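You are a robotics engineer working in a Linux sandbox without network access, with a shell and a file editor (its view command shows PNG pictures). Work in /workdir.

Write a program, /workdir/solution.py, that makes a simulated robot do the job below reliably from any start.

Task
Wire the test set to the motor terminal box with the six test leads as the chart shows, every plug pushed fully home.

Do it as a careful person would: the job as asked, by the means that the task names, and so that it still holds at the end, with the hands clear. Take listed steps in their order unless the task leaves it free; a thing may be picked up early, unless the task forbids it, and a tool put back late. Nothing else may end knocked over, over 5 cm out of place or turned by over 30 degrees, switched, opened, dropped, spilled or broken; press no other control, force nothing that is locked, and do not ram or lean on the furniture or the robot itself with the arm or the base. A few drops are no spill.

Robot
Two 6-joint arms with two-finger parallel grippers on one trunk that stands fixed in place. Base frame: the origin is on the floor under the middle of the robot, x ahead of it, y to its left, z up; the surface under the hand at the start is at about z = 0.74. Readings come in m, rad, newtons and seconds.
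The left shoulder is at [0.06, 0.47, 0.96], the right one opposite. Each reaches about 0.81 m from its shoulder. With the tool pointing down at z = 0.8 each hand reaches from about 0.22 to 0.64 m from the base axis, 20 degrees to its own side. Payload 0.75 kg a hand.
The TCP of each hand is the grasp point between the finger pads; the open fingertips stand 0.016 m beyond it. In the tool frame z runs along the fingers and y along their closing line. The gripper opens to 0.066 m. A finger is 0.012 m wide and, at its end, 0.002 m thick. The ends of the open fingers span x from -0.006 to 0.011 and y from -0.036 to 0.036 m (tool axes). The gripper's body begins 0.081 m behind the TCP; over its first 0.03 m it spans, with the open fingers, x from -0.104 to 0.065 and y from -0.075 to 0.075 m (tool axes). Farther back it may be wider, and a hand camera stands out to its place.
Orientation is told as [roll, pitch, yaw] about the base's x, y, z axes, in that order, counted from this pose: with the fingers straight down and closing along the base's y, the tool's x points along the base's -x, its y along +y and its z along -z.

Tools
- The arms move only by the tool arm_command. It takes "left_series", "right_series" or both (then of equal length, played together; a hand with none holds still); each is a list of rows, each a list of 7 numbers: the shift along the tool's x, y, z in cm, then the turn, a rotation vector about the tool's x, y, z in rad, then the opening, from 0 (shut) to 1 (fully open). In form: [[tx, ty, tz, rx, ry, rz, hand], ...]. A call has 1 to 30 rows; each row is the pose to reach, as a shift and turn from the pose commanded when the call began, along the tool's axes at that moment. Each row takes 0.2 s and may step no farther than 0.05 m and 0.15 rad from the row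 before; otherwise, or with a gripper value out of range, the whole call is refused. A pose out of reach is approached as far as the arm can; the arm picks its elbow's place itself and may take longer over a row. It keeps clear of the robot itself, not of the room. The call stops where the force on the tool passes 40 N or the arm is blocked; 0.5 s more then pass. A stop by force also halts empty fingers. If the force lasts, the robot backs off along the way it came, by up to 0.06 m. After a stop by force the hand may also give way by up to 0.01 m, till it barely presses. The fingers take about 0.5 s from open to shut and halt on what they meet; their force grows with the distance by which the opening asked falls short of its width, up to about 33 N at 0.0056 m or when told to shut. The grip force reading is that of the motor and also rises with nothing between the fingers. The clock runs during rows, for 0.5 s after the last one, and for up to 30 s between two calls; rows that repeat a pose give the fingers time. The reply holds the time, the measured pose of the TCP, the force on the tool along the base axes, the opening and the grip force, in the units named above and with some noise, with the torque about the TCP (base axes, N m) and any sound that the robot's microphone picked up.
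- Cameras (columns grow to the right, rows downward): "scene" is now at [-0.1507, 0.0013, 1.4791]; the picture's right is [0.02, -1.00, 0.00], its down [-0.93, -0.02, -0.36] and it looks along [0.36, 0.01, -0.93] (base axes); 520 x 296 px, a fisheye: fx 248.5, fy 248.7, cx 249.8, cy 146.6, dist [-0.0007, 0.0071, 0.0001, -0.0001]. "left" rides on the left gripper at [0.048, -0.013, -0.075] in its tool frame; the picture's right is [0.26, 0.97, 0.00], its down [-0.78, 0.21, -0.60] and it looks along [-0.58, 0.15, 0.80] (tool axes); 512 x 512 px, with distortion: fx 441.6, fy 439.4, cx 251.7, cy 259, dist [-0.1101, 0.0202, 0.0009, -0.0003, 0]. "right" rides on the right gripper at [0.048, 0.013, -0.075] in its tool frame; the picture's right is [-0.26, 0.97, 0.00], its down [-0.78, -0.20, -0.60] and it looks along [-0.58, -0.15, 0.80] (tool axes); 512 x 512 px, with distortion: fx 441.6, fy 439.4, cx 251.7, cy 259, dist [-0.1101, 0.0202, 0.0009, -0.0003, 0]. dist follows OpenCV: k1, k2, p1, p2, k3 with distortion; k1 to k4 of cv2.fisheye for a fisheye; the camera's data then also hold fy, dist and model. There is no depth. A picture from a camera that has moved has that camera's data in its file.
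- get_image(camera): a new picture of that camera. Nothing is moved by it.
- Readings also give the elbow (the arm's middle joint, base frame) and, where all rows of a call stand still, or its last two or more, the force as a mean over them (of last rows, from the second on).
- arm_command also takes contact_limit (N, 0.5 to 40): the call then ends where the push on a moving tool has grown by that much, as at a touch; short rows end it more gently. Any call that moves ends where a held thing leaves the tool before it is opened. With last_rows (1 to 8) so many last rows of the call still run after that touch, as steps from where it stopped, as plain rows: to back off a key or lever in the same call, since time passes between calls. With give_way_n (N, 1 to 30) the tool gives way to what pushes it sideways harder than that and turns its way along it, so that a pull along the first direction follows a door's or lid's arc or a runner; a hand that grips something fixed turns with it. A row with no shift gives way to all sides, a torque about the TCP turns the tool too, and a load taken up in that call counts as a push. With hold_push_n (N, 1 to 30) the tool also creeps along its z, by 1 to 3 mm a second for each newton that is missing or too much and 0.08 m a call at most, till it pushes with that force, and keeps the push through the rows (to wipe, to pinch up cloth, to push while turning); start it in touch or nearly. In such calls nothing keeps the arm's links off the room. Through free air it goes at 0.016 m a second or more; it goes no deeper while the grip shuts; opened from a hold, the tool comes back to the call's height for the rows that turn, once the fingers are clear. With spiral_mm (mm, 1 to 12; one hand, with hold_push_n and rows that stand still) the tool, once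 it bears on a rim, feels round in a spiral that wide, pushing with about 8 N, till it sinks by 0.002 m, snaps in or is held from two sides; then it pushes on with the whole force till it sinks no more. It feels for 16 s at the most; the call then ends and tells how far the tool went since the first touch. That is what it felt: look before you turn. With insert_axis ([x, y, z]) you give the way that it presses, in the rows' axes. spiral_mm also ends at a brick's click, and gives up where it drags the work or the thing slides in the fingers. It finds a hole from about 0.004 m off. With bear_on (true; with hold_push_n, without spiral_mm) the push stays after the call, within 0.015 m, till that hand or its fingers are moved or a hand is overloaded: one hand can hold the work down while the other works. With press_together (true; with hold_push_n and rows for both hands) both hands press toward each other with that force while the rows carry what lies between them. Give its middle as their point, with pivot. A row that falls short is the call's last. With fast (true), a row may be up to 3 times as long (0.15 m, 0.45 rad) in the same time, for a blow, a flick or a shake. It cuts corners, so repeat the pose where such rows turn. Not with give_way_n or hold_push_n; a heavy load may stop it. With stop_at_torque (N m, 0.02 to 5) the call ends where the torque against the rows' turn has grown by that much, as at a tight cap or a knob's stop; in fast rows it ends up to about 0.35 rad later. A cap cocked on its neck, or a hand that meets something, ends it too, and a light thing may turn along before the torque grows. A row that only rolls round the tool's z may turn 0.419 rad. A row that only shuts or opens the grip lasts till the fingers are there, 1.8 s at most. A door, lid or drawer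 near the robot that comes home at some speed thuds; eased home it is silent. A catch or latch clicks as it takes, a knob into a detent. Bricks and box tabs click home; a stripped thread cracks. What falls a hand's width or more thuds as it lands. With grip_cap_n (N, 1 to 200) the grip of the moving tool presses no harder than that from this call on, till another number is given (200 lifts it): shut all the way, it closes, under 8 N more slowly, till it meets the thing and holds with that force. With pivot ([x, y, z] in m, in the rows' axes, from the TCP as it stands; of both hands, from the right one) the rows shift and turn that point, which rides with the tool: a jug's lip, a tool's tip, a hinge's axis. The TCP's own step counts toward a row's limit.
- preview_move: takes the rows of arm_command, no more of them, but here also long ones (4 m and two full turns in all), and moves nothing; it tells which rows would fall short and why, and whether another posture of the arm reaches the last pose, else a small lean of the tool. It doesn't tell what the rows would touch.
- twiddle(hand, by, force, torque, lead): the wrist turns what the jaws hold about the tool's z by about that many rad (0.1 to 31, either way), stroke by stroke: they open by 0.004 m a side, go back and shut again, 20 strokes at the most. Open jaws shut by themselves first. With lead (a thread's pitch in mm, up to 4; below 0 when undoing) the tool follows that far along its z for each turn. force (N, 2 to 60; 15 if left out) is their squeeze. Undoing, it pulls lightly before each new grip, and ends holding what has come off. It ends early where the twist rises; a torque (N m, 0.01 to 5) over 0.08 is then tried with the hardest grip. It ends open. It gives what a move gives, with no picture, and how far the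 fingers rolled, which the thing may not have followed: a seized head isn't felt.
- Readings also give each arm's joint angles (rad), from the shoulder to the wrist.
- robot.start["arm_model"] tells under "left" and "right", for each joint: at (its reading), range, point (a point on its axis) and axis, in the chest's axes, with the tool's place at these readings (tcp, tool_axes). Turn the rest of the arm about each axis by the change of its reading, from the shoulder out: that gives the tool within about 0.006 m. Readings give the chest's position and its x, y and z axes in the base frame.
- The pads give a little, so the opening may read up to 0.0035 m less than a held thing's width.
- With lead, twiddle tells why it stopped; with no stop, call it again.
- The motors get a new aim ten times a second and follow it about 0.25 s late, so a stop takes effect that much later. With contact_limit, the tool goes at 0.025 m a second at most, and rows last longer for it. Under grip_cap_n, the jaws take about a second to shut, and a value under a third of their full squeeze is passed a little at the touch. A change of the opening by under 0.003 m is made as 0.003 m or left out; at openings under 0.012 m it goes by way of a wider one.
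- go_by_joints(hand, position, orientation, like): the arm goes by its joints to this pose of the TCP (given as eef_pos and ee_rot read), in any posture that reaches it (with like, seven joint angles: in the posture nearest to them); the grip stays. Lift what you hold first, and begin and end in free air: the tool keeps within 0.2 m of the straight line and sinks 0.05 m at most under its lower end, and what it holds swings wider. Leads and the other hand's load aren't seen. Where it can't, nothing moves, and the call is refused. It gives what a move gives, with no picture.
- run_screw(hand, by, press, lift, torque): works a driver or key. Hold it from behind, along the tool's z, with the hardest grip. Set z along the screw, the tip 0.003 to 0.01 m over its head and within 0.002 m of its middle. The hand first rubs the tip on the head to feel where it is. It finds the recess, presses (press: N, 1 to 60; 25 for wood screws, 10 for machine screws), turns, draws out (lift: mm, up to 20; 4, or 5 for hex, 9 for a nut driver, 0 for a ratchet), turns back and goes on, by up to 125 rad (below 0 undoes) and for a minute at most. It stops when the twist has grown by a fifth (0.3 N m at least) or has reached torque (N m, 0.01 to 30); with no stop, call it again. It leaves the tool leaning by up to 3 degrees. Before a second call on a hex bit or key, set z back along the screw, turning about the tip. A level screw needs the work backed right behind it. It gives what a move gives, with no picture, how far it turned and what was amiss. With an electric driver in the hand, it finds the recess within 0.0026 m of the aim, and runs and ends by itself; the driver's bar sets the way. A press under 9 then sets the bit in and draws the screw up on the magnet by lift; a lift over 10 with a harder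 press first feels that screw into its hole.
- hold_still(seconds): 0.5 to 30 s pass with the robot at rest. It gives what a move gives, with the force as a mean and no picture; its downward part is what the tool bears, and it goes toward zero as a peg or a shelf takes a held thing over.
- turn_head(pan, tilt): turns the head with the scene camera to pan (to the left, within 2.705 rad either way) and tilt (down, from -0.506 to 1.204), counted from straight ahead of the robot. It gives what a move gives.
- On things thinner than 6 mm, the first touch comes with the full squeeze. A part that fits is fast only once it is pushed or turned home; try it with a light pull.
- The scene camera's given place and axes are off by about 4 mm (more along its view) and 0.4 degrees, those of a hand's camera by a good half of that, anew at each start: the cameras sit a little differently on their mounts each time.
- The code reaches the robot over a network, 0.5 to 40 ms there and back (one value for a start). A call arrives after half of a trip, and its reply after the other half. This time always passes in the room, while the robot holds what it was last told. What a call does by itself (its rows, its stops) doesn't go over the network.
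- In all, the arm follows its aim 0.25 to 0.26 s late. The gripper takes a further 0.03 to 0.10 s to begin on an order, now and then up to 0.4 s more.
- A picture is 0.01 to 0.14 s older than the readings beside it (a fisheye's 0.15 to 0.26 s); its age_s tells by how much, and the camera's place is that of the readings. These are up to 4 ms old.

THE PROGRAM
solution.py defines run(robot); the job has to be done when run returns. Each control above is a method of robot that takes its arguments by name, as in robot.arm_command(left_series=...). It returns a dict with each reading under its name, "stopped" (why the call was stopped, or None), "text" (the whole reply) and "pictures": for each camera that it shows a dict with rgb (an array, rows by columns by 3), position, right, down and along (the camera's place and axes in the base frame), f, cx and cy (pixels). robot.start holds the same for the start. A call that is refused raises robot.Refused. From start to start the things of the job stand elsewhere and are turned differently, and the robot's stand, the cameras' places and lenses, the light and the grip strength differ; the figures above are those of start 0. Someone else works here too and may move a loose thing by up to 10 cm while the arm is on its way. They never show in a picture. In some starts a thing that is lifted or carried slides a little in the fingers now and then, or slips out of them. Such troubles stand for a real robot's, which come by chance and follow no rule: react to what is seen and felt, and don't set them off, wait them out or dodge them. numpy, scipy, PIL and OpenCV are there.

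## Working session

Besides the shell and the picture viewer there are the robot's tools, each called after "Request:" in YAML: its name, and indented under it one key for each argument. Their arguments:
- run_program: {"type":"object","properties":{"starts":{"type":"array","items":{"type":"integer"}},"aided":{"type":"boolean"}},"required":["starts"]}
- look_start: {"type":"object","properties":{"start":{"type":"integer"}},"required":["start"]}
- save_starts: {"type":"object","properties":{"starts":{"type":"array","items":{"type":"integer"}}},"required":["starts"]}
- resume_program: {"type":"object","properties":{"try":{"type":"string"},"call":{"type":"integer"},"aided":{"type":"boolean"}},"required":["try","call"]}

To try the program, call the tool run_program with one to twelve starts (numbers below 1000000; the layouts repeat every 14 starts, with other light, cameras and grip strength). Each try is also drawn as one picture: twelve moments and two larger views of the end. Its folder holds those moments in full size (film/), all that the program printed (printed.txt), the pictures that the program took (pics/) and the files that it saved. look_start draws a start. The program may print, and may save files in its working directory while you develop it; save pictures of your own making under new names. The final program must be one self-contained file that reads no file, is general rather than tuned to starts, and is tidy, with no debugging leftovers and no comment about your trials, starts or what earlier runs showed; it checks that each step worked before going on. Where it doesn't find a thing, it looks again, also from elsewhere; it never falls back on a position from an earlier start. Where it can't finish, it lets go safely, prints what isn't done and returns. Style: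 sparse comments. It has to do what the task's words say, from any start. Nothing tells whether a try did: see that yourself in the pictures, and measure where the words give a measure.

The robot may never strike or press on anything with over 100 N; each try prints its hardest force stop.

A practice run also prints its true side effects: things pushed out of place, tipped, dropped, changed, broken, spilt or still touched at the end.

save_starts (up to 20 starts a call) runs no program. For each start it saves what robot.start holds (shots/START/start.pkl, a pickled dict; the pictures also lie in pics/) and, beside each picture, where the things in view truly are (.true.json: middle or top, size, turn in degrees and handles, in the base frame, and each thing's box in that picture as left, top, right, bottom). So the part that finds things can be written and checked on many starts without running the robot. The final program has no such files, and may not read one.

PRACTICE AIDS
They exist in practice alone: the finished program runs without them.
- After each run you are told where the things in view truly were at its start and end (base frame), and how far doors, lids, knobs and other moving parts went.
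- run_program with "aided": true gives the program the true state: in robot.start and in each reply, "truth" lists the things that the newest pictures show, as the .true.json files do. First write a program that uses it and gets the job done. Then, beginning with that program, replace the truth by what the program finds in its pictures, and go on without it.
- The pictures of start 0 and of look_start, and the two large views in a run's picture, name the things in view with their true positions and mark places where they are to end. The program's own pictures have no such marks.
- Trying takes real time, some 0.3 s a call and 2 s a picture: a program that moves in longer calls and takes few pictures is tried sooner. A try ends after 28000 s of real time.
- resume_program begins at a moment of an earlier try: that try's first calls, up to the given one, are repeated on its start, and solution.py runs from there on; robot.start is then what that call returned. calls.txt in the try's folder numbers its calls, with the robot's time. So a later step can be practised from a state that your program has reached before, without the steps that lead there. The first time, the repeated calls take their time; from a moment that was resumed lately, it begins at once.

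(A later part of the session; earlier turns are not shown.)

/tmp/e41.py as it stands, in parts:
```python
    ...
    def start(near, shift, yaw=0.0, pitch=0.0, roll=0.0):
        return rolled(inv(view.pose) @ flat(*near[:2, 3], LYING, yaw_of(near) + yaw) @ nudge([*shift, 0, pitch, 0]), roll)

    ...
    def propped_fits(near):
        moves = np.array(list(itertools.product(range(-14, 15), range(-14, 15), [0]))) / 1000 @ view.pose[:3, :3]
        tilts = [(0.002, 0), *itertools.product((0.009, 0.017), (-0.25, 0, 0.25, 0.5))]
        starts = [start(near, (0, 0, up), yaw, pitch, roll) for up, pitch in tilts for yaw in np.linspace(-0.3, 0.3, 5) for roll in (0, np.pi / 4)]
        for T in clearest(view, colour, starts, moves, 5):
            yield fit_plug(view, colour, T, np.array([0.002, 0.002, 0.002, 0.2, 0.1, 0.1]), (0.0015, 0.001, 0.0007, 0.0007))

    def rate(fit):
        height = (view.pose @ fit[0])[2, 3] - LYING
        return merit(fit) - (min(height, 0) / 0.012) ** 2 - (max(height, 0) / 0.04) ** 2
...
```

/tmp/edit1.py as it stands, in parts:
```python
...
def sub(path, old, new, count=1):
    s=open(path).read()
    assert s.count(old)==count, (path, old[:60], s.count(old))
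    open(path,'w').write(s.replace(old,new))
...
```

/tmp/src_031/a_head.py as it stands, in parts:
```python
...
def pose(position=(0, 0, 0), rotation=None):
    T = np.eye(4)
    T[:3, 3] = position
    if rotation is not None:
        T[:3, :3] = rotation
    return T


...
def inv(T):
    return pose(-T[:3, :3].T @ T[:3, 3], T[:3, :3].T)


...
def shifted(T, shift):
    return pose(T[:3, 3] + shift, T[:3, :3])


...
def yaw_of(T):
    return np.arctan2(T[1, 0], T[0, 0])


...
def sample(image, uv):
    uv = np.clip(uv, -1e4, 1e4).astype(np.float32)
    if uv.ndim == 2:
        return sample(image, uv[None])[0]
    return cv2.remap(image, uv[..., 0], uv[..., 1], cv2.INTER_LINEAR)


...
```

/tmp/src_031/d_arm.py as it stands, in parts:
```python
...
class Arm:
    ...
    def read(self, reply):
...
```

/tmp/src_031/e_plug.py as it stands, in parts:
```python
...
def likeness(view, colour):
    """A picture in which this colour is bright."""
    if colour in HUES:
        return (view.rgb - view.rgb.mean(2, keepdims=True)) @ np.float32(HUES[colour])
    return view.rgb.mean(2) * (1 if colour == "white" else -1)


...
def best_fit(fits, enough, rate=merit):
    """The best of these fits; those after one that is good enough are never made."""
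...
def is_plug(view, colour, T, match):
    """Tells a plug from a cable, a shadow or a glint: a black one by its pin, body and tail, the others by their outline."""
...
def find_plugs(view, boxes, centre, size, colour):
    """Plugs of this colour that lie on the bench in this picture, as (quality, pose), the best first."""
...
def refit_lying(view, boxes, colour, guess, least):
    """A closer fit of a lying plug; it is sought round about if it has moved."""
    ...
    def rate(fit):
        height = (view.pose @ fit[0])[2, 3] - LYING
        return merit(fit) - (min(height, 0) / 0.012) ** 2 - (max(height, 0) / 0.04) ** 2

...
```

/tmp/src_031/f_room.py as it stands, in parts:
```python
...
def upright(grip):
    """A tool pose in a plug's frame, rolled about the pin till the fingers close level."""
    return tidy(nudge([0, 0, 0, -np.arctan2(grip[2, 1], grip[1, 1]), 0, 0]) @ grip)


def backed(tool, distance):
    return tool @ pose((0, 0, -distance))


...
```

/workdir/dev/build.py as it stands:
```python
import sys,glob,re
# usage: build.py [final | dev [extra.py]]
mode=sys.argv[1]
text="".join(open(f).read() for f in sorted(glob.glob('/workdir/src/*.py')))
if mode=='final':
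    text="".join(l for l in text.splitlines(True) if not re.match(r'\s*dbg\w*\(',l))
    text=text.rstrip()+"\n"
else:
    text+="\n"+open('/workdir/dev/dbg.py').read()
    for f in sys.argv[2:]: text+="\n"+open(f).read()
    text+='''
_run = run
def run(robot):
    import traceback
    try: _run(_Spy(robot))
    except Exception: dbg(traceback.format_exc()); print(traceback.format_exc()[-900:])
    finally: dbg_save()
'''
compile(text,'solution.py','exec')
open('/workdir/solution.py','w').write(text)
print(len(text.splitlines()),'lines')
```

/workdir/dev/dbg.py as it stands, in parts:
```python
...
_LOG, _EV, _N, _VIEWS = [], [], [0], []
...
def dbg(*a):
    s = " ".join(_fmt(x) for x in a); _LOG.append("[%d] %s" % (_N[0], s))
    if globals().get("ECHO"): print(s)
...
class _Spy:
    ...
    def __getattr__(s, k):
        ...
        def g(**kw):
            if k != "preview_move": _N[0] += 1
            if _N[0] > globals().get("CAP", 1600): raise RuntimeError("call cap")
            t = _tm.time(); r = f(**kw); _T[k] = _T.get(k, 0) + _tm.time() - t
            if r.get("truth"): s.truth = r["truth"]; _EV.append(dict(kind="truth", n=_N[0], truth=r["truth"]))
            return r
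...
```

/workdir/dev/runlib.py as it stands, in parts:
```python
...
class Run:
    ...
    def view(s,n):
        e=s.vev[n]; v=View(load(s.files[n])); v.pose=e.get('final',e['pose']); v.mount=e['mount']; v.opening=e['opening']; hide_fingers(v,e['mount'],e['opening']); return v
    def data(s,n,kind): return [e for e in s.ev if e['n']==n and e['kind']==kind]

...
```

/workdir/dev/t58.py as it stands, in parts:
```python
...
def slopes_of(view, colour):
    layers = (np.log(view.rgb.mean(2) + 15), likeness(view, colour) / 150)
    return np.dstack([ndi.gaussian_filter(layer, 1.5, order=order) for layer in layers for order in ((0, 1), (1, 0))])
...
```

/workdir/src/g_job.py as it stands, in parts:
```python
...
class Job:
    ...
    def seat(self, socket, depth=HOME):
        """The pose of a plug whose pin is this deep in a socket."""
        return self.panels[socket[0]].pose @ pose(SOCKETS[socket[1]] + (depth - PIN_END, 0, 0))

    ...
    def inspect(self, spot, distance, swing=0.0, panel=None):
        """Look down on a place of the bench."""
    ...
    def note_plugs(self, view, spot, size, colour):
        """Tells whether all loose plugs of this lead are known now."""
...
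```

```bash
cd /workdir; python - <<'EOF'
s=open('/tmp/e41.py').read()
s=s.replace('''        moves = np.array(list(itertools.product(range(-14, 15), range(-14, 15), [0]))) / 1000 @ view.pose[:3, :3]
        tilts = [(0.002, 0), *itertools.product((0.009, 0.017), (-0.25, 0, 0.25, 0.5))]
        starts = [start(near, (0, 0, up), yaw, pitch, roll) for up, pitch in tilts for yaw in np.linspace(-0.3, 0.3, 5) for roll in (0, np.pi / 4)]
        for T in clearest(view, colour, starts, moves, 5):
''','''        moves = np.array(list(itertools.product(range(-14, 15), range(-14, 15), [0]))) / 1000 @ view.pose[:3, :3]
        tilts, slopes, choices = [(0.002, 0), *itertools.product((0.009, 0.017), (-0.25, 0, 0.25, 0.5))], slopes_of(view, colour), []
        for (up, pitch), yaw, roll in itertools.product(tilts, np.linspace(-0.3, 0.3, 5), (0, np.pi / 4)):
            T = start(near, (0, 0, up), yaw, pitch, roll)
            scores = edge_scores(view, slopes, T, moves @ T[:3, :3])
            choices.append((scores.max(), shifted(T, moves[scores.argmax()])))
        for _, T in sorted(choices, key=lambda choice: -choice[0])[:5]:
''')
s+='''
sub(P,"""    layers = (np.log(view.rgb.mean(2) + 15), likeness(view, colour) / 150)
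    slopes = np.dstack([ndi.gaussian_filter(layer, 1.5, order=order) for layer in layers for order in ((0, 1), (1, 0))])
    plane = inv(upright(inv(held)))
""","""    slopes, plane = slopes_of(view, colour), inv(upright(inv(held)))
""")
sub(P,"def edge_scores(","""def slopes_of(view, colour):
    layers = (np.log(view.rgb.mean(2) + 15), likeness(view, colour) / 150)
    return np.dstack([ndi.gaussian_filter(layer, 1.5, order=order) for layer in layers for order in ((0, 1), (1, 0))])


def edge_scores(""")
sub(P,"def find_plugs(view, boxes, centre, size, colour):","def find_plugs(view, boxes, centre, size, colour, strict=True):")
sub(P,"        if is_plug(view, colour, T, best[r, c]):","        if not strict or is_plug(view, colour, T, best[r, c]):")
sub(G,"def note_plugs(self, view, spot, size, colour):","def note_plugs(self, view, spot, size, colour, strict=True):")
sub(G,"in find_plugs(view, self.boxes, spot, size, colour)","in find_plugs(view, self.boxes, spot, size, colour, strict)")
sub(G,"""        if not self.loose[colour]:
            self.loose[colour] = last_seen
""","""        for spot, distance, swing in looks:
            if not self.loose[colour]:
                with contextlib.suppress(Setback):
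                    self.note_plugs(self.inspect(spot, distance, swing), spot, 0.15, colour, strict=False)
        if not self.loose[colour]:
            self.loose[colour] = last_seen
""")
sub(G,'"""Seek the loose plugs of this lead where they were, and then ever farther off."""','"""Seek the loose plugs of this lead where they were, then ever farther off, and at last by a rough match."""')
sub(G,"cost += 10 * max(0, 0.04 - (y - other[1, 3])","cost += 10 * max(0, 0.07 - (y - other[1, 3])")
sub(G,"""        y = np.clip(self.seat(socket)[1, 3], -0.02, 0.02)
        if not pairs:
""","""        y = np.clip(self.seat(socket)[1, 3], -0.02, 0.02)
        if pairs:
            y = np.median([y, plug[1, 3], self.seat(socket)[1, 3]])
        else:
""")
sub(G,"over = backed(tool, 0.018 if moved < 0.01 else 0.04)","over = backed(tool, 0.018 if max(moved, np.linalg.norm(off[:2])) < 0.01 else 0.04)")
'''
open('/tmp/e41.py','w').write(s)
EOF
python /tmp/e41.py && python dev/build.py dev && cat > dev/t59.py <<'EOF'
exec(open('/workdir/dev/runlib.py').read())
import time
cases={'028_start228':[631,640,642],'028_start234':[520],'029_start203':[795],'029_start246':[723,727],'031_start200':[798],'031_start207':[959,961,963,965],'032_start200':[768,770,772],'032_start270':[1390,1392],'032_start284':[809,820,822,833,835,837,849,851,941,945,947,1206,1210]}
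for run,ns in cases.items():
    R=Run(run)
    for n in ns:
        v=R.view(n); d=R.data(n,'fit')[-1]; t=time.time()
        W=refit_lying(v,[],d['colour'],d['guess'],0.5)
        print(run,n,d['colour'],_LOG[-1][4:],None if W is None else ((W[:3,3]*1e3).round(),round(np.degrees(yaw_of(W))),round(np.degrees(-np.arcsin(W[2,0])))),'%.1fs'%(time.time()-t))
EOF
python dev/t59.py; python dev/dry.py 2>&1 | tail -15 | cut -c1-220
```

```text
2034 lines
028_start228 631 white refit [1.  1.  0.9] [1. 1. 1.] 0.9137 (array([357., -18., 756.]), -49, 23) 5.2s
028_start228 640 white refit [1.  0.9 0.8] [1. 1. 1.] 0.8913 (array([357., -19., 756.]), -49, 23) 5.5s
028_start228 642 white refit [1. 1. 1.] [0.7 1.  1. ] 0.9685 (array([360., -24., 754.]), -57, 18) 5.2s
028_start234 520 white refit [1.  0.9 0.9] [1. 1. 1.] 0.9428 (array([419., -57., 752.]), -56, 14) 6.0s
029_start203 795 green refit [0.5 0.6 1. ] [1. 1. 1.] 0.6269 (array([ 396., -203.,  745.]), -44, 4) 4.8s
029_start246 723 green refit [0.7 1.  1. ] [1. 1. 1.] 0.8485 (array([468., -77., 746.]), 28, 0) 4.8s
029_start246 727 green refit [0.7 1.  1. ] [1. 1. 1.] 0.8112 (array([464., -68., 747.]), 29, 1) 5.0s
031_start200 798 white refit [0.878 0.75  0.4  ] [0.9 1.  1. ] 0.5931 (array([424., 172., 762.]), -12, 19) 5.1s
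031_start207 959 white refit [0.8611 0.     0.    ] [0.8182 0.     0.    ] 0.7934 (array([441.,  11., 757.]), -59, 24) 4.9s
031_start207 961 white refit [0.7778 0.2222 0.7273] [0.8 1.  0.8] 0.6754 (array([447.,  -1., 750.]), -56, 1) 4.6s
031_start207 963 white refit [0.7838 0.     0.75  ] [0.8132 0.     0.6   ] 0.7142 (array([442.,  10., 756.]), -60, 9) 4.8s
031_start207 965 white refit [0.8421 0.     0.    ] [0.8261 0.     0.    ] 0.7884 (array([442.,   9., 756.]), -58, 9) 4.6s
032_start200 768 white refit [1. 1. 1.] [1. 1. 1.] 0.8592 (array([397., 247., 761.]), 105, 8) 5.0s
032_start200 770 white refit [1. 1. 1.] [1. 1. 1.] 0.8805 (array([396., 249., 760.]), 105, 7) 5.0s
032_start200 772 white refit [0.5 1.  0.6] [1. 1. 1.] 0.6101 (array([395., 261., 748.]), 115, 11) 4.8s
032_start270 1390 white refit [0.9205 0.     0.    ] [1. 0. 0.] 0.8348 (array([344., 110., 758.]), 24, 29) 4.8s
032_start270 1392 white refit [0.9341 0.     0.    ] [1. 0. 0.] 0.8704 (array([346., 119., 756.]), 47, 16) 4.8s
032_start284 809 white refit [1.  0.8 1. ] [0.9 1.  1. ] 0.8468 (array([315., 137., 760.]), -37, 19) 5.8s
032_start284 820 white refit [1. 1. 1.] [0.8 1.  1. ] 0.8827 (array([316., 138., 759.]), -38, 19) 5.5s
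032_start284 822 white refit [0.9231 0.5    0.95  ] [0.7 1.  1. ] 0.8168 (array([314., 135., 755.]), -33, -14) 5.3s
032_start284 833 white refit [0.9818 0.2778 0.9167] [1. 1. 1.] 0.7894 (array([319., 133., 757.]), -37, 15) 5.8s
032_start284 835 white refit [1.  0.7 1. ] [0.9 1.  1. ] 0.7514 (array([311., 133., 764.]), -37, 20) 5.5s
032_start284 837 white refit [1. 0. 1.] [0.8 0.  1. ] 0.7579 (array([317., 138., 766.]), -38, 24) 5.6s
032_start284 849 white refit [1. 1. 1.] [0.8 1.  1. ] 0.9016 (array([323., 137., 757.]), -31, 19) 5.6s
032_start284 851 white refit [0.9 0.4 1. ] [0.6 1.  0.4] 0.8077 (array([327., 133., 755.]), -31, 13) 5.2s
032_start284 941 white refit [0.8 1.  1. ] [1. 1. 1.] 0.8403 (array([386., -38., 757.]), -128, -4) 5.6s
032_start284 945 white refit [0.9 0.8 1. ] [1. 1. 1.] 0.8211 (array([382., -30., 760.]), -131, -3) 5.6s
032_start284 947 white refit [0.6881 0.8333 0.6   ] [0.916  0.6545 0.5   ] 0.686 (array([377., -37., 748.]), -119, 2) 5.4s
032_start284 1206 white refit [0.8 0.  1. ] [0.8 0.  1. ] 0.8019 (array([396., -42., 755.]), -118, 5) 4.6s
032_start284 1210 white refit [0.9322 0.25   0.5714] [0.6 0.2 1. ] 0.7711 (array([396., -42., 756.]), -119, 5) 4.7s
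  File "src/g_job.py", line 222, in note_plugs
    fresh = [(quality, T, view) for quality, T in find_plugs(view, self.boxes, spot, size, colour, strict)
                                                  ~~~~~~~~~~^^^^^^^^^^^^^^^^^^^^^^^^^^^^^^^^^^^^^^^^^^^^^^
TypeError: sim.<locals>.<lambda>() takes 5 positional arguments but 6 were given
"""

The above exception was the direct cause of the following exception:

Traceback (most recent call last):
  File "/workdir/dev/dry.py", line 73, in <module>
    for s,L in p.imap(sim,ids):
               ~~~~~~^^^^^^^^^
TypeError: sim.<locals>.<lambda>() takes 5 positional arguments but 6 were given
```

```bash
cd /workdir; sed -i 's/find_plugs"\] *= *lambda \([a-z, ]*\):/&/' dev/dry.py; grep -n "find_plugs" dev/dry.py | cut -c1-250; cat > dev/t60.py <<'EOF'
exec(open('/workdir/dev/runlib.py').read())
import multiprocessing as mp, random
def job(a):
    run,n,colour,shift=a
    R=Run(run); v=R.view(n); d=R.data(n,'fit')[-1]
    g=d['guess']@pose(shift)
    global find_plugs
    find_plugs=lambda *a:[]
    W=refit_lying(v,[],colour,g,0.5)
    far=None if W is None else np.linalg.norm(W[:2,3]-(v.pose@d['T'])[:2,3])
    return run,n,d['colour'],colour,shift,_LOG[-1][4:],far
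random.seed(1); jobs=[]
for run in sorted(glob.glob('runs/032_*')):
    R=Run(run[5:]); ev=[e for e in R.ev if e['kind']=='fit' and e['what']=='lying']
    for e in random.sample(ev,6):
        if e['colour']!='white': jobs.append((run[5:],e['n'],'white',(0,0,0)))
        if e['colour']!='black' and random.random()<0.5: jobs.append((run[5:],e['n'],'black',(0,0,0)))
        if random.random()<0.5: jobs.append((run[5:],e['n'],e['colour'],(-0.045,0,0)))
with mp.Pool(4) as p:
    res=p.map(job,jobs)
print(len(res))
for r in res:
    if r[-1] is not None: print(r)
EOF
time python dev/t60.py
```

```text
21:    global buried,cable_share,fouled,find_plugs,refit_lying,fit_held,seated_depth,clutter_map
56:    find_plugs=lambda v,b,c,size,col:[(0.9,T.copy()) for T in W[col] if T[2,3]<0.77 and abs(T[1,3]-c[1])<0.09 and abs(T[0,3]-c[0])<0.18]
121
('032_start200', 236, 'yellow', 'white', (0, 0, 0), 'refit [1.  0.8 1. ] [1. 1. 1.] 0.9618', np.float64(0.00015590606471792718))
('032_start200', 236, 'yellow', 'black', (0, 0, 0), 'refit [0.4 0.4 1. ] [1. 1. 1.] 0.5279', np.float64(0.0070046481276961935))
('032_start200', 858, 'white', 'black', (0, 0, 0), 'refit [0.3964 0.8571 0.625 ] [1. 1. 1.] 0.5226', np.float64(0.003057311738000375))
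('032_start200', 1198, 'blue', 'white', (0, 0, 0), 'refit [0.9 1.  1. ] [1. 1. 1.] 0.9554', np.float64(0.0038094052941024244))
('032_start200', 1198, 'blue', 'black', (0, 0, 0), 'refit [0.8269 0.6364 0.3125] [1. 1. 1.] 0.6638', np.float64(0.0008246587540853384))
('032_start200', 1157, 'blue', 'white', (0, 0, 0), 'refit [0.9722 0.9375 0.9524] [1. 1. 1.] 0.9621', np.float64(0.0016350517013704832))
('032_start200', 131, 'black', 'white', (0, 0, 0), 'refit [0.8716 0.7222 0.619 ] [1. 1. 1.] 0.7837', np.float64(0.003417369547343802))
('032_start200', 481, 'green', 'white', (0, 0, 0), 'refit [1. 1. 1.] [1. 1. 1.] 0.963', np.float64(0.0004571702071001351))
('032_start206', 421, 'yellow', 'white', (0, 0, 0), 'refit [1.  0.9 1. ] [1. 1. 1.] 0.9916', np.float64(0.00041016097968685385))
('032_start206', 1081, 'blue', 'white', (0, 0, 0), 'refit [1.  1.  0.9] [1. 1. 1.] 0.9774', np.float64(0.0008229718815451202))
('032_start206', 1081, 'blue', 'black', (0, 0, 0), 'refit [0.8667 0.9032 0.6875] [1. 1. 1.] 0.8065', np.float64(0.001351758527868174))
('032_start206', 1163, 'blue', 'white', (0, 0, 0), 'refit [1.  0.9 1. ] [1. 1. 1.] 0.9747', np.float64(0.00028417802814212584))
('032_start206', 876, 'green', 'white', (0, 0, 0), 'refit [0.973  0.9412 0.9259] [1. 1. 1.] 0.9563', np.float64(0.0006635747051531097))
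('032_start206', 876, 'green', 'black', (0, 0, 0), 'refit [0.955  0.8889 0.92  ] [1. 1. 1.] 0.9362', np.float64(0.000927544282688691))
('032_start206', 172, 'black', 'white', (0, 0, 0), 'refit [0.9 1.  1. ] [1. 1. 1.] 0.9427', np.float64(0.003131077474018455))
('032_start206', 172, 'black', 'black', (-0.045, 0, 0), 'refit [0.557  0.8889 0.    ] [0.7 1.  0. ] 0.6231', np.float64(0.03338157252951191))
('032_start207', 374, 'yellow', 'white', (0, 0, 0), 'refit [1.  0.7 1. ] [1. 1. 1.] 0.9468', np.float64(0.00012094750252143849))
('032_start207', 559, 'blue', 'white', (0, 0, 0), 'refit [0.9558 0.8261 0.96  ] [1. 1. 1.] 0.8843', np.float64(0.0038065271820342207))
('032_start207', 559, 'blue', 'black', (0, 0, 0), 'refit [0.6481 0.625  0.8421] [1. 1. 1.] 0.6921', np.float64(0.0041960179795384024))
('032_start207', 1039, 'green', 'white', (0, 0, 0), 'refit [0.981  0.8333 0.95  ] [1. 1. 1.] 0.9423', np.float64(0.0008265790986556516))
('032_start207', 1003, 'green', 'white', (0, 0, 0), 'refit [0.9732 0.9444 0.9583] [1. 1. 1.] 0.9652', np.float64(0.0012023763389223717))
('032_start212', 1092, 'green', 'white', (0, 0, 0), 'refit [1. 1. 1.] [1. 1. 1.] 0.9811', np.float64(0.0002128042344834064))
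('032_start212', 1092, 'green', 'black', (0, 0, 0), 'refit [0.8 1.  0.9] [1. 1. 1.] 0.8633', np.float64(0.000297050302058823))
('032_start212', 781, 'blue', 'white', (0, 0, 0), 'refit [1.  0.7 1. ] [1. 1. 1.] 0.9497', np.float64(0.0003124926190809782))
('032_start212', 1185, 'green', 'white', (0, 0, 0), 'refit [0.9 1.  1. ] [1. 1. 1.] 0.8895', np.float64(0.004082854961758806))
('032_start212', 1185, 'green', 'black', (0, 0, 0), 'refit [0.8522 0.875  0.9231] [1. 1. 1.] 0.8695', np.float64(0.005024511447716324))
('032_start212', 1017, 'green', 'white', (0, 0, 0), 'refit [0.9646 0.9    0.96  ] [1. 1. 1.] 0.9528', np.float64(0.0001584149257151176))
('032_start212', 294, 'black', 'white', (0, 0, 0), 'refit [0.9434 0.7857 0.6471] [1. 1. 1.] 0.8431', np.float64(0.0018841023332661075))
('032_start217', 874, 'blue', 'white', (0, 0, 0), 'refit [0.9 0.9 1. ] [1. 1. 1.] 0.9479', np.float64(0.00018092950723104124))
('032_start217', 874, 'blue', 'blue', (-0.045, 0, 0), 'refit [0.4651 0.8333 0.    ] [0.7 1.  0. ] 0.5369', np.float64(0.03727251246345209))
('032_start217', 1110, 'green', 'white', (0, 0, 0), 'refit [1. 1. 1.] [1. 1. 1.] 0.9851', np.float64(0.0005772096505190781))
('032_start217', 1110, 'green', 'black', (0, 0, 0), 'refit [0.5 1.  0.9] [1. 1. 1.] 0.6904', np.float64(0.0020059457433393418))
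('032_start217', 1074, 'green', 'white', (0, 0, 0), 'refit [0.964  0.8889 0.875 ] [1. 1. 1.] 0.9237', np.float64(0.0010081291478989274))
('032_start217', 1074, 'green', 'black', (0, 0, 0), 'refit [0.9735 0.9    0.5833] [1. 1. 1.] 0.8592', np.float64(0.0013665804008587748))
('032_start217', 595, 'yellow', 'white', (0, 0, 0), 'refit [1. 1. 1.] [1. 1. 1.] 0.9892', np.float64(0.0012843790197093925))
('032_start217', 595, 'yellow', 'black', (0, 0, 0), 'refit [0.7 1.  0.4] [1. 1. 1.] 0.6723', np.float64(0.0029633034112866454))
('032_start217', 137, 'red', 'white', (0, 0, 0), 'refit [1. 1. 1.] [1. 1. 1.] 0.9992', np.float64(0.001112058456187363))
('032_start217', 758, 'blue', 'white', (0, 0, 0), 'refit [1.  0.8 1. ] [1. 1. 1.] 0.9634', np.float64(0.0011075349764945717))
('032_start267', 244, 'red', 'white', (0, 0, 0), 'refit [1. 1. 1.] [1. 1. 1.] 0.9983', np.float64(0.0006972326016406443))
('032_start267', 799, 'blue', 'white', (0, 0, 0), 'refit [1.  1.  0.9] [1. 1. 1.] 0.9687', np.float64(0.0002547825495278448))
('032_start267', 344, 'black', 'white', (0, 0, 0), 'refit [0.8 1.  0.9] [1. 1. 1.] 0.8821', np.float64(0.001289789448552829))
('032_start267', 310, 'yellow', 'white', (0, 0, 0), 'refit [1.  0.7 1. ] [1. 1. 1.] 0.9406', np.float64(0.00017962998016924562))
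('032_start267', 839, 'blue', 'white', (0, 0, 0), 'refit [0.934  0.8667 0.875 ] [1. 1. 1.] 0.8911', np.float64(0.002673537979021754))
('032_start267', 839, 'blue', 'blue', (-0.045, 0, 0), 'refit [0.6024 0.5    0.    ] [0.7 1.  0. ] 0.5818', np.float64(0.030963237382880142))
('032_start268', 1238, 'green', 'white', (0, 0, 0), 'refit [1.  1.  0.8] [1. 1. 1.] 0.9093', np.float64(0.004171301490155791))
('032_start268', 1238, 'green', 'black', (0, 0, 0), 'refit [0.6991 0.6667 0.8462] [1. 1. 1.] 0.7309', np.float64(0.005672367351302477))
('032_start268', 1145, 'green', 'white', (0, 0, 0), 'refit [0.9492 0.9643 0.9394] [1. 1. 1.] 0.9306', np.float64(0.0002121940301541735))
('032_start268', 1145, 'green', 'black', (0, 0, 0), 'refit [1.  1.  0.6] [1. 1. 1.] 0.8737', np.float64(0.0017390302004538386))
('032_start268', 839, 'blue', 'white', (0, 0, 0), 'refit [0.9735 0.9091 0.6522] [1. 1. 1.] 0.8832', np.float64(0.0006343093675486486))
('032_start268', 207, 'red', 'white', (0, 0, 0), 'refit [1. 1. 1.] [1. 1. 1.] 1', np.float64(0.0008313912490049356))
('032_start268', 207, 'red', 'black', (0, 0, 0), 'refit [0.885  0.8636 0.8333] [1. 1. 1.] 0.7962', np.float64(0.0043571819385453976))
('032_start268', 841, 'blue', 'white', (0, 0, 0), 'refit [1.  0.6 1. ] [1. 1. 1.] 0.9461', np.float64(0.00018982794415609036))
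('032_start268', 841, 'blue', 'black', (0, 0, 0), 'refit [0.5536 0.6667 0.6538] [1. 1. 1.] 0.5856', np.float64(0.0009693665825750079))
('032_start268', 841, 'blue', 'blue', (-0.045, 0, 0), 'refit [0.4286 0.8621 0.    ] [0.8 1.  0. ] 0.5134', np.float64(0.03365480993791543))
('032_start268', 881, 'blue', 'white', (0, 0, 0), 'refit [0.9135 0.8333 0.9375] [1. 1. 1.] 0.9032', np.float64(0.002189813777927681))
('032_start270', 507, 'green', 'white', (0, 0, 0), 'refit [0.9455 0.8824 0.88  ] [1. 1. 1.] 0.9196', np.float64(0.00029334697034403835))
('032_start270', 507, 'green', 'black', (0, 0, 0), 'refit [0.8846 0.7857 0.4706] [1. 1. 1.] 0.7611', np.float64(0.0012170008517244444))
('032_start270', 1023, 'blue', 'white', (0, 0, 0), 'refit [1. 1. 1.] [1. 1. 1.] 0.9905', np.float64(0.0014571615089666386))
('032_start270', 49, 'yellow', 'white', (0, 0, 0), 'refit [1. 1. 1.] [1. 1. 1.] 0.9889', np.float64(0.000232799410286268))
('032_start270', 313, 'yellow', 'white', (0, 0, 0), 'refit [0.9817 0.4706 0.8947] [1. 1. 1.] 0.8831', np.float64(0.0007359744115444915))
('032_start270', 1390, 'white', 'black', (0, 0, 0), 'refit [0.7033 0.75   0.8   ] [1. 1. 1.] 0.5672', np.float64(0.01744244716783024))
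('032_start270', 1390, 'white', 'white', (-0.045, 0, 0), 'refit [0.5614 0.4762 0.6429] [1. 1. 1.] 0.536', np.float64(0.03751271219689333))
('032_start273', 1131, 'green', 'white', (0, 0, 0), 'refit [1.  0.9 1. ] [1. 1. 1.] 0.9851', np.float64(0.0011407158865561864))
('032_start273', 1131, 'green', 'black', (0, 0, 0), 'refit [1.  1.  0.7] [1. 1. 1.] 0.9068', np.float64(0.0016154403393403574))
('032_start273', 432, 'white', 'black', (0, 0, 0), 'refit [0.619  0.5    0.7368] [1. 1. 1.] 0.6286', np.float64(0.007029926683933206))
('032_start273', 432, 'white', 'white', (-0.045, 0, 0), 'refit [0.5854 0.3462 0.    ] [0.7 1.  0. ] 0.5371', np.float64(0.03573289818064218))
('032_start273', 1187, 'green', 'white', (0, 0, 0), 'refit [0.92   0.7778 0.9231] [1. 1. 1.] 0.8637', np.float64(0.004888358975473593))
('032_start273', 1187, 'green', 'green', (-0.045, 0, 0), 'refit [0.4186 0.9167 0.    ] [0.7 1.  0. ] 0.5178', np.float64(0.03135123406185838))
('032_start273', 210, 'yellow', 'white', (0, 0, 0), 'refit [1.  0.6 1. ] [1. 1. 1.] 0.9308', np.float64(0.0006153951035745044))
('032_start273', 965, 'green', 'white', (0, 0, 0), 'refit [1.  0.4 0.9] [1. 1. 1.] 0.8915', np.float64(0.00020807990933992954))
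('032_start273', 965, 'green', 'black', (0, 0, 0), 'refit [0.8632 0.7308 0.8621] [1. 1. 1.] 0.8012', np.float64(0.0033333622420512713))
('032_start276', 515, 'yellow', 'white', (0, 0, 0), 'refit [0.9 0.8 1. ] [1. 1. 1.] 0.9246', np.float64(0.006545620050127209))
('032_start276', 515, 'yellow', 'black', (0, 0, 0), 'refit [0.7 0.6 1. ] [1. 1. 1.] 0.7676', np.float64(0.00900478826135969))
('032_start276', 1193, 'blue', 'white', (0, 0, 0), 'refit [0.8 1.  0.9] [1. 1. 1.] 0.8669', np.float64(0.0030906472822743837))
('032_start276', 1193, 'blue', 'black', (0, 0, 0), 'refit [0.6389 0.6875 0.95  ] [1. 1. 1.] 0.7228', np.float64(0.006420490044493863))
('032_start276', 318, 'red', 'white', (0, 0, 0), 'refit [1.  0.8 1. ] [1. 1. 1.] 0.9544', np.float64(0.0011207841249970798))
('032_start276', 318, 'red', 'black', (0, 0, 0), 'refit [0.8598 0.6667 0.5   ] [1. 1. 1.] 0.7357', np.float64(0.0021047386599089596))
('032_start276', 422, 'yellow', 'white', (0, 0, 0), 'refit [1. 1. 1.] [1. 1. 1.] 0.9825', np.float64(0.00017686277073139487))
('032_start276', 174, 'black', 'white', (0, 0, 0), 'refit [0.9 0.9 1. ] [1. 1. 1.] 0.946', np.float64(0.00025135598018095255))
('032_start277', 682, 'blue', 'white', (0, 0, 0), 'refit [1.  0.5 1. ] [1. 1. 1.] 0.9173', np.float64(0.000149293898096098))
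('032_start277', 961, 'green', 'white', (0, 0, 0), 'refit [1.  0.9 0.8] [1. 1. 1.] 0.9416', np.float64(0.0004339411149409332))
('032_start277', 961, 'green', 'black', (0, 0, 0), 'refit [0.7607 0.8929 0.8   ] [1. 1. 1.] 0.7789', np.float64(7.312582405667488e-05))
('032_start277', 586, 'blue', 'white', (0, 0, 0), 'refit [1.  0.9 1. ] [1. 1. 1.] 0.9463', np.float64(0.003976410258212538))
('032_start277', 586, 'blue', 'black', (0, 0, 0), 'refit [0.7 1.  0.7] [1. 1. 1.] 0.7551', np.float64(0.0023398909555936397))
('032_start277', 751, 'white', 'black', (0, 0, 0), 'refit [0.4 1.  0.6] [1. 1. 1.] 0.512', np.float64(0.0032724304120537043))
('032_start277', 326, 'black', 'white', (0, 0, 0), 'refit [0.9 0.9 1. ] [1. 1. 1.] 0.9209', np.float64(0.0020825464491065833))
('032_start284', 1258, 'white', 'white', (-0.045, 0, 0), 'refit [0.7593 0.4722 0.    ] [0.4 1.  0. ] 0.7018', np.float64(0.0453028844848079))
('032_start284', 86, 'black', 'white', (0, 0, 0), 'refit [0.8 0.4 1. ] [1. 1. 1.] 0.8069', np.float64(0.0025363204678848627))
('032_start284', 86, 'black', 'black', (-0.045, 0, 0), 'refit [0.7538 0.6957 0.    ] [0.5 1.  0. ] 0.7404', np.float64(0.05159641361553738))
('032_start284', 522, 'green', 'white', (0, 0, 0), 'refit [0.9 1.  1. ] [1. 1. 1.] 0.9591', np.float64(0.0006149576547969789))
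('032_start284', 141, 'black', 'white', (0, 0, 0), 'refit [0.9 0.5 1. ] [1. 1. 1.] 0.8912', np.float64(0.00038723023080371996))
real	2m47.012s
user	4m46.039s
sys	0m16.517s
```

```bash
cd /workdir; python - <<'EOF'
exec(open('/tmp/edit1.py').read())
sub('src/e_plug.py','''        best = max(best, best_fit(propped_fits(guess), 0.88, rate), key=rate)
''','''        propped = best_fit(propped_fits(guess), 0.88, rate)
        best = propped if rate(propped) > 0.75 else best
''')
sub('dev/dry.py','find_plugs=lambda v,b,c,size,col:','find_plugs=lambda v,b,c,size,col,strict=True:')
sub('dev/dbg.py','"CAP", 1600','"CAP", 2400')
EOF
python dev/build.py dev; python dev/dry.py 2>&1 | tail -15 | cut -c1-220; SNAG=9 python dev/dry.py 4 7 2 11 2>&1 | tail -5 | cut -c1-100,400-2000 | rev | cut -c1-200 | rev
```

```text
2035 lines
0 mid 0.00 sim 959s cpu 12s: red yel BLA BLA whi whi RED RED yel YEL YEL whi WHI WHI gre gre GRE GRE blu blu BLU blu BLU <== home 12>
1 mid -0.00 sim 924s cpu 13s: whi bla RED RED yel BLA BLA yel YEL YEL whi WHI WHI gre gre GRE GRE blu blu blu BLU BLU <== home 12>
2 mid -0.00 sim 968s cpu 16s: whi whi RED RED yel BLA BLA yel YEL YEL whi WHI WHI blu blu BLU blu BLU gre gre gre gre GRE GRE <== home 12>
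3 mid -0.05 sim 915s cpu 12s: bla RED red RED yel BLA BLA whi WHI WHI yel YEL YEL blu blu BLU BLU gre gre gre GRE GRE <== home 12>
4 mid -0.10 sim 917s cpu 21s: YEL yel YEL gre gre BLA BLA GRE GRE red RED RED whi whi whi whi WHI WHI blu blu blu BLU BLU <== home 12>
5 mid 0.00 sim 800s cpu 9s: RED RED yel BLA BLA yel whi WHI WHI yel YEL YEL blu BLU BLU gre GRE GRE <== home 12>
6 mid 0.00 sim 831s cpu 12s: red BLA BLA RED red RED whi WHI WHI yel YEL YEL gre gre GRE GRE blu BLU BLU <== home 12>
7 mid -0.05 sim 922s cpu 15s: whi RED RED yel BLA BLA yel YEL YEL whi whi WHI WHI blu blu BLU BLU gre gre GRE gre GRE <== home 12>
8 mid -0.05 sim 769s cpu 11s: bla RED RED BLA BLA WHI WHI yel YEL YEL blu BLU BLU gre GRE GRE <!! setback the green plug sits askew in the fingers> GRE <== home 12>
9 mid -0.09 sim 834s cpu 11s: yel whi whi RED RED yel gre BLA BLA yel YEL YEL GRE GRE whi WHI WHI blu BLU BLU <== home 12>
10 mid 0.05 sim 1000s cpu 18s: red yel BLA BLA whi RED RED whi yel YEL YEL whi WHI WHI gre gre GRE GRE blu blu blu blu BLU BLU <== home 12>
11 mid 0.00 sim 892s cpu 14s: whi RED RED yel YEL YEL BLA BLA whi whi WHI WHI blu BLU BLU gre gre gre gre GRE GRE <== home 12>
12 mid 0.00 sim 862s cpu 17s: BLA BLA whi RED RED whi WHI WHI yel YEL YEL blu blu BLU BLU gre gre gre GRE GRE <== home 12>
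13 mid 0.11 sim 862s cpu 13s: yel gre BLA BLA whi gre GRE GRE whi yel YEL YEL whi RED RED whi WHI WHI blu BLU BLU <== home 12>bash: rev: command not found
bash: rev: command not found
```

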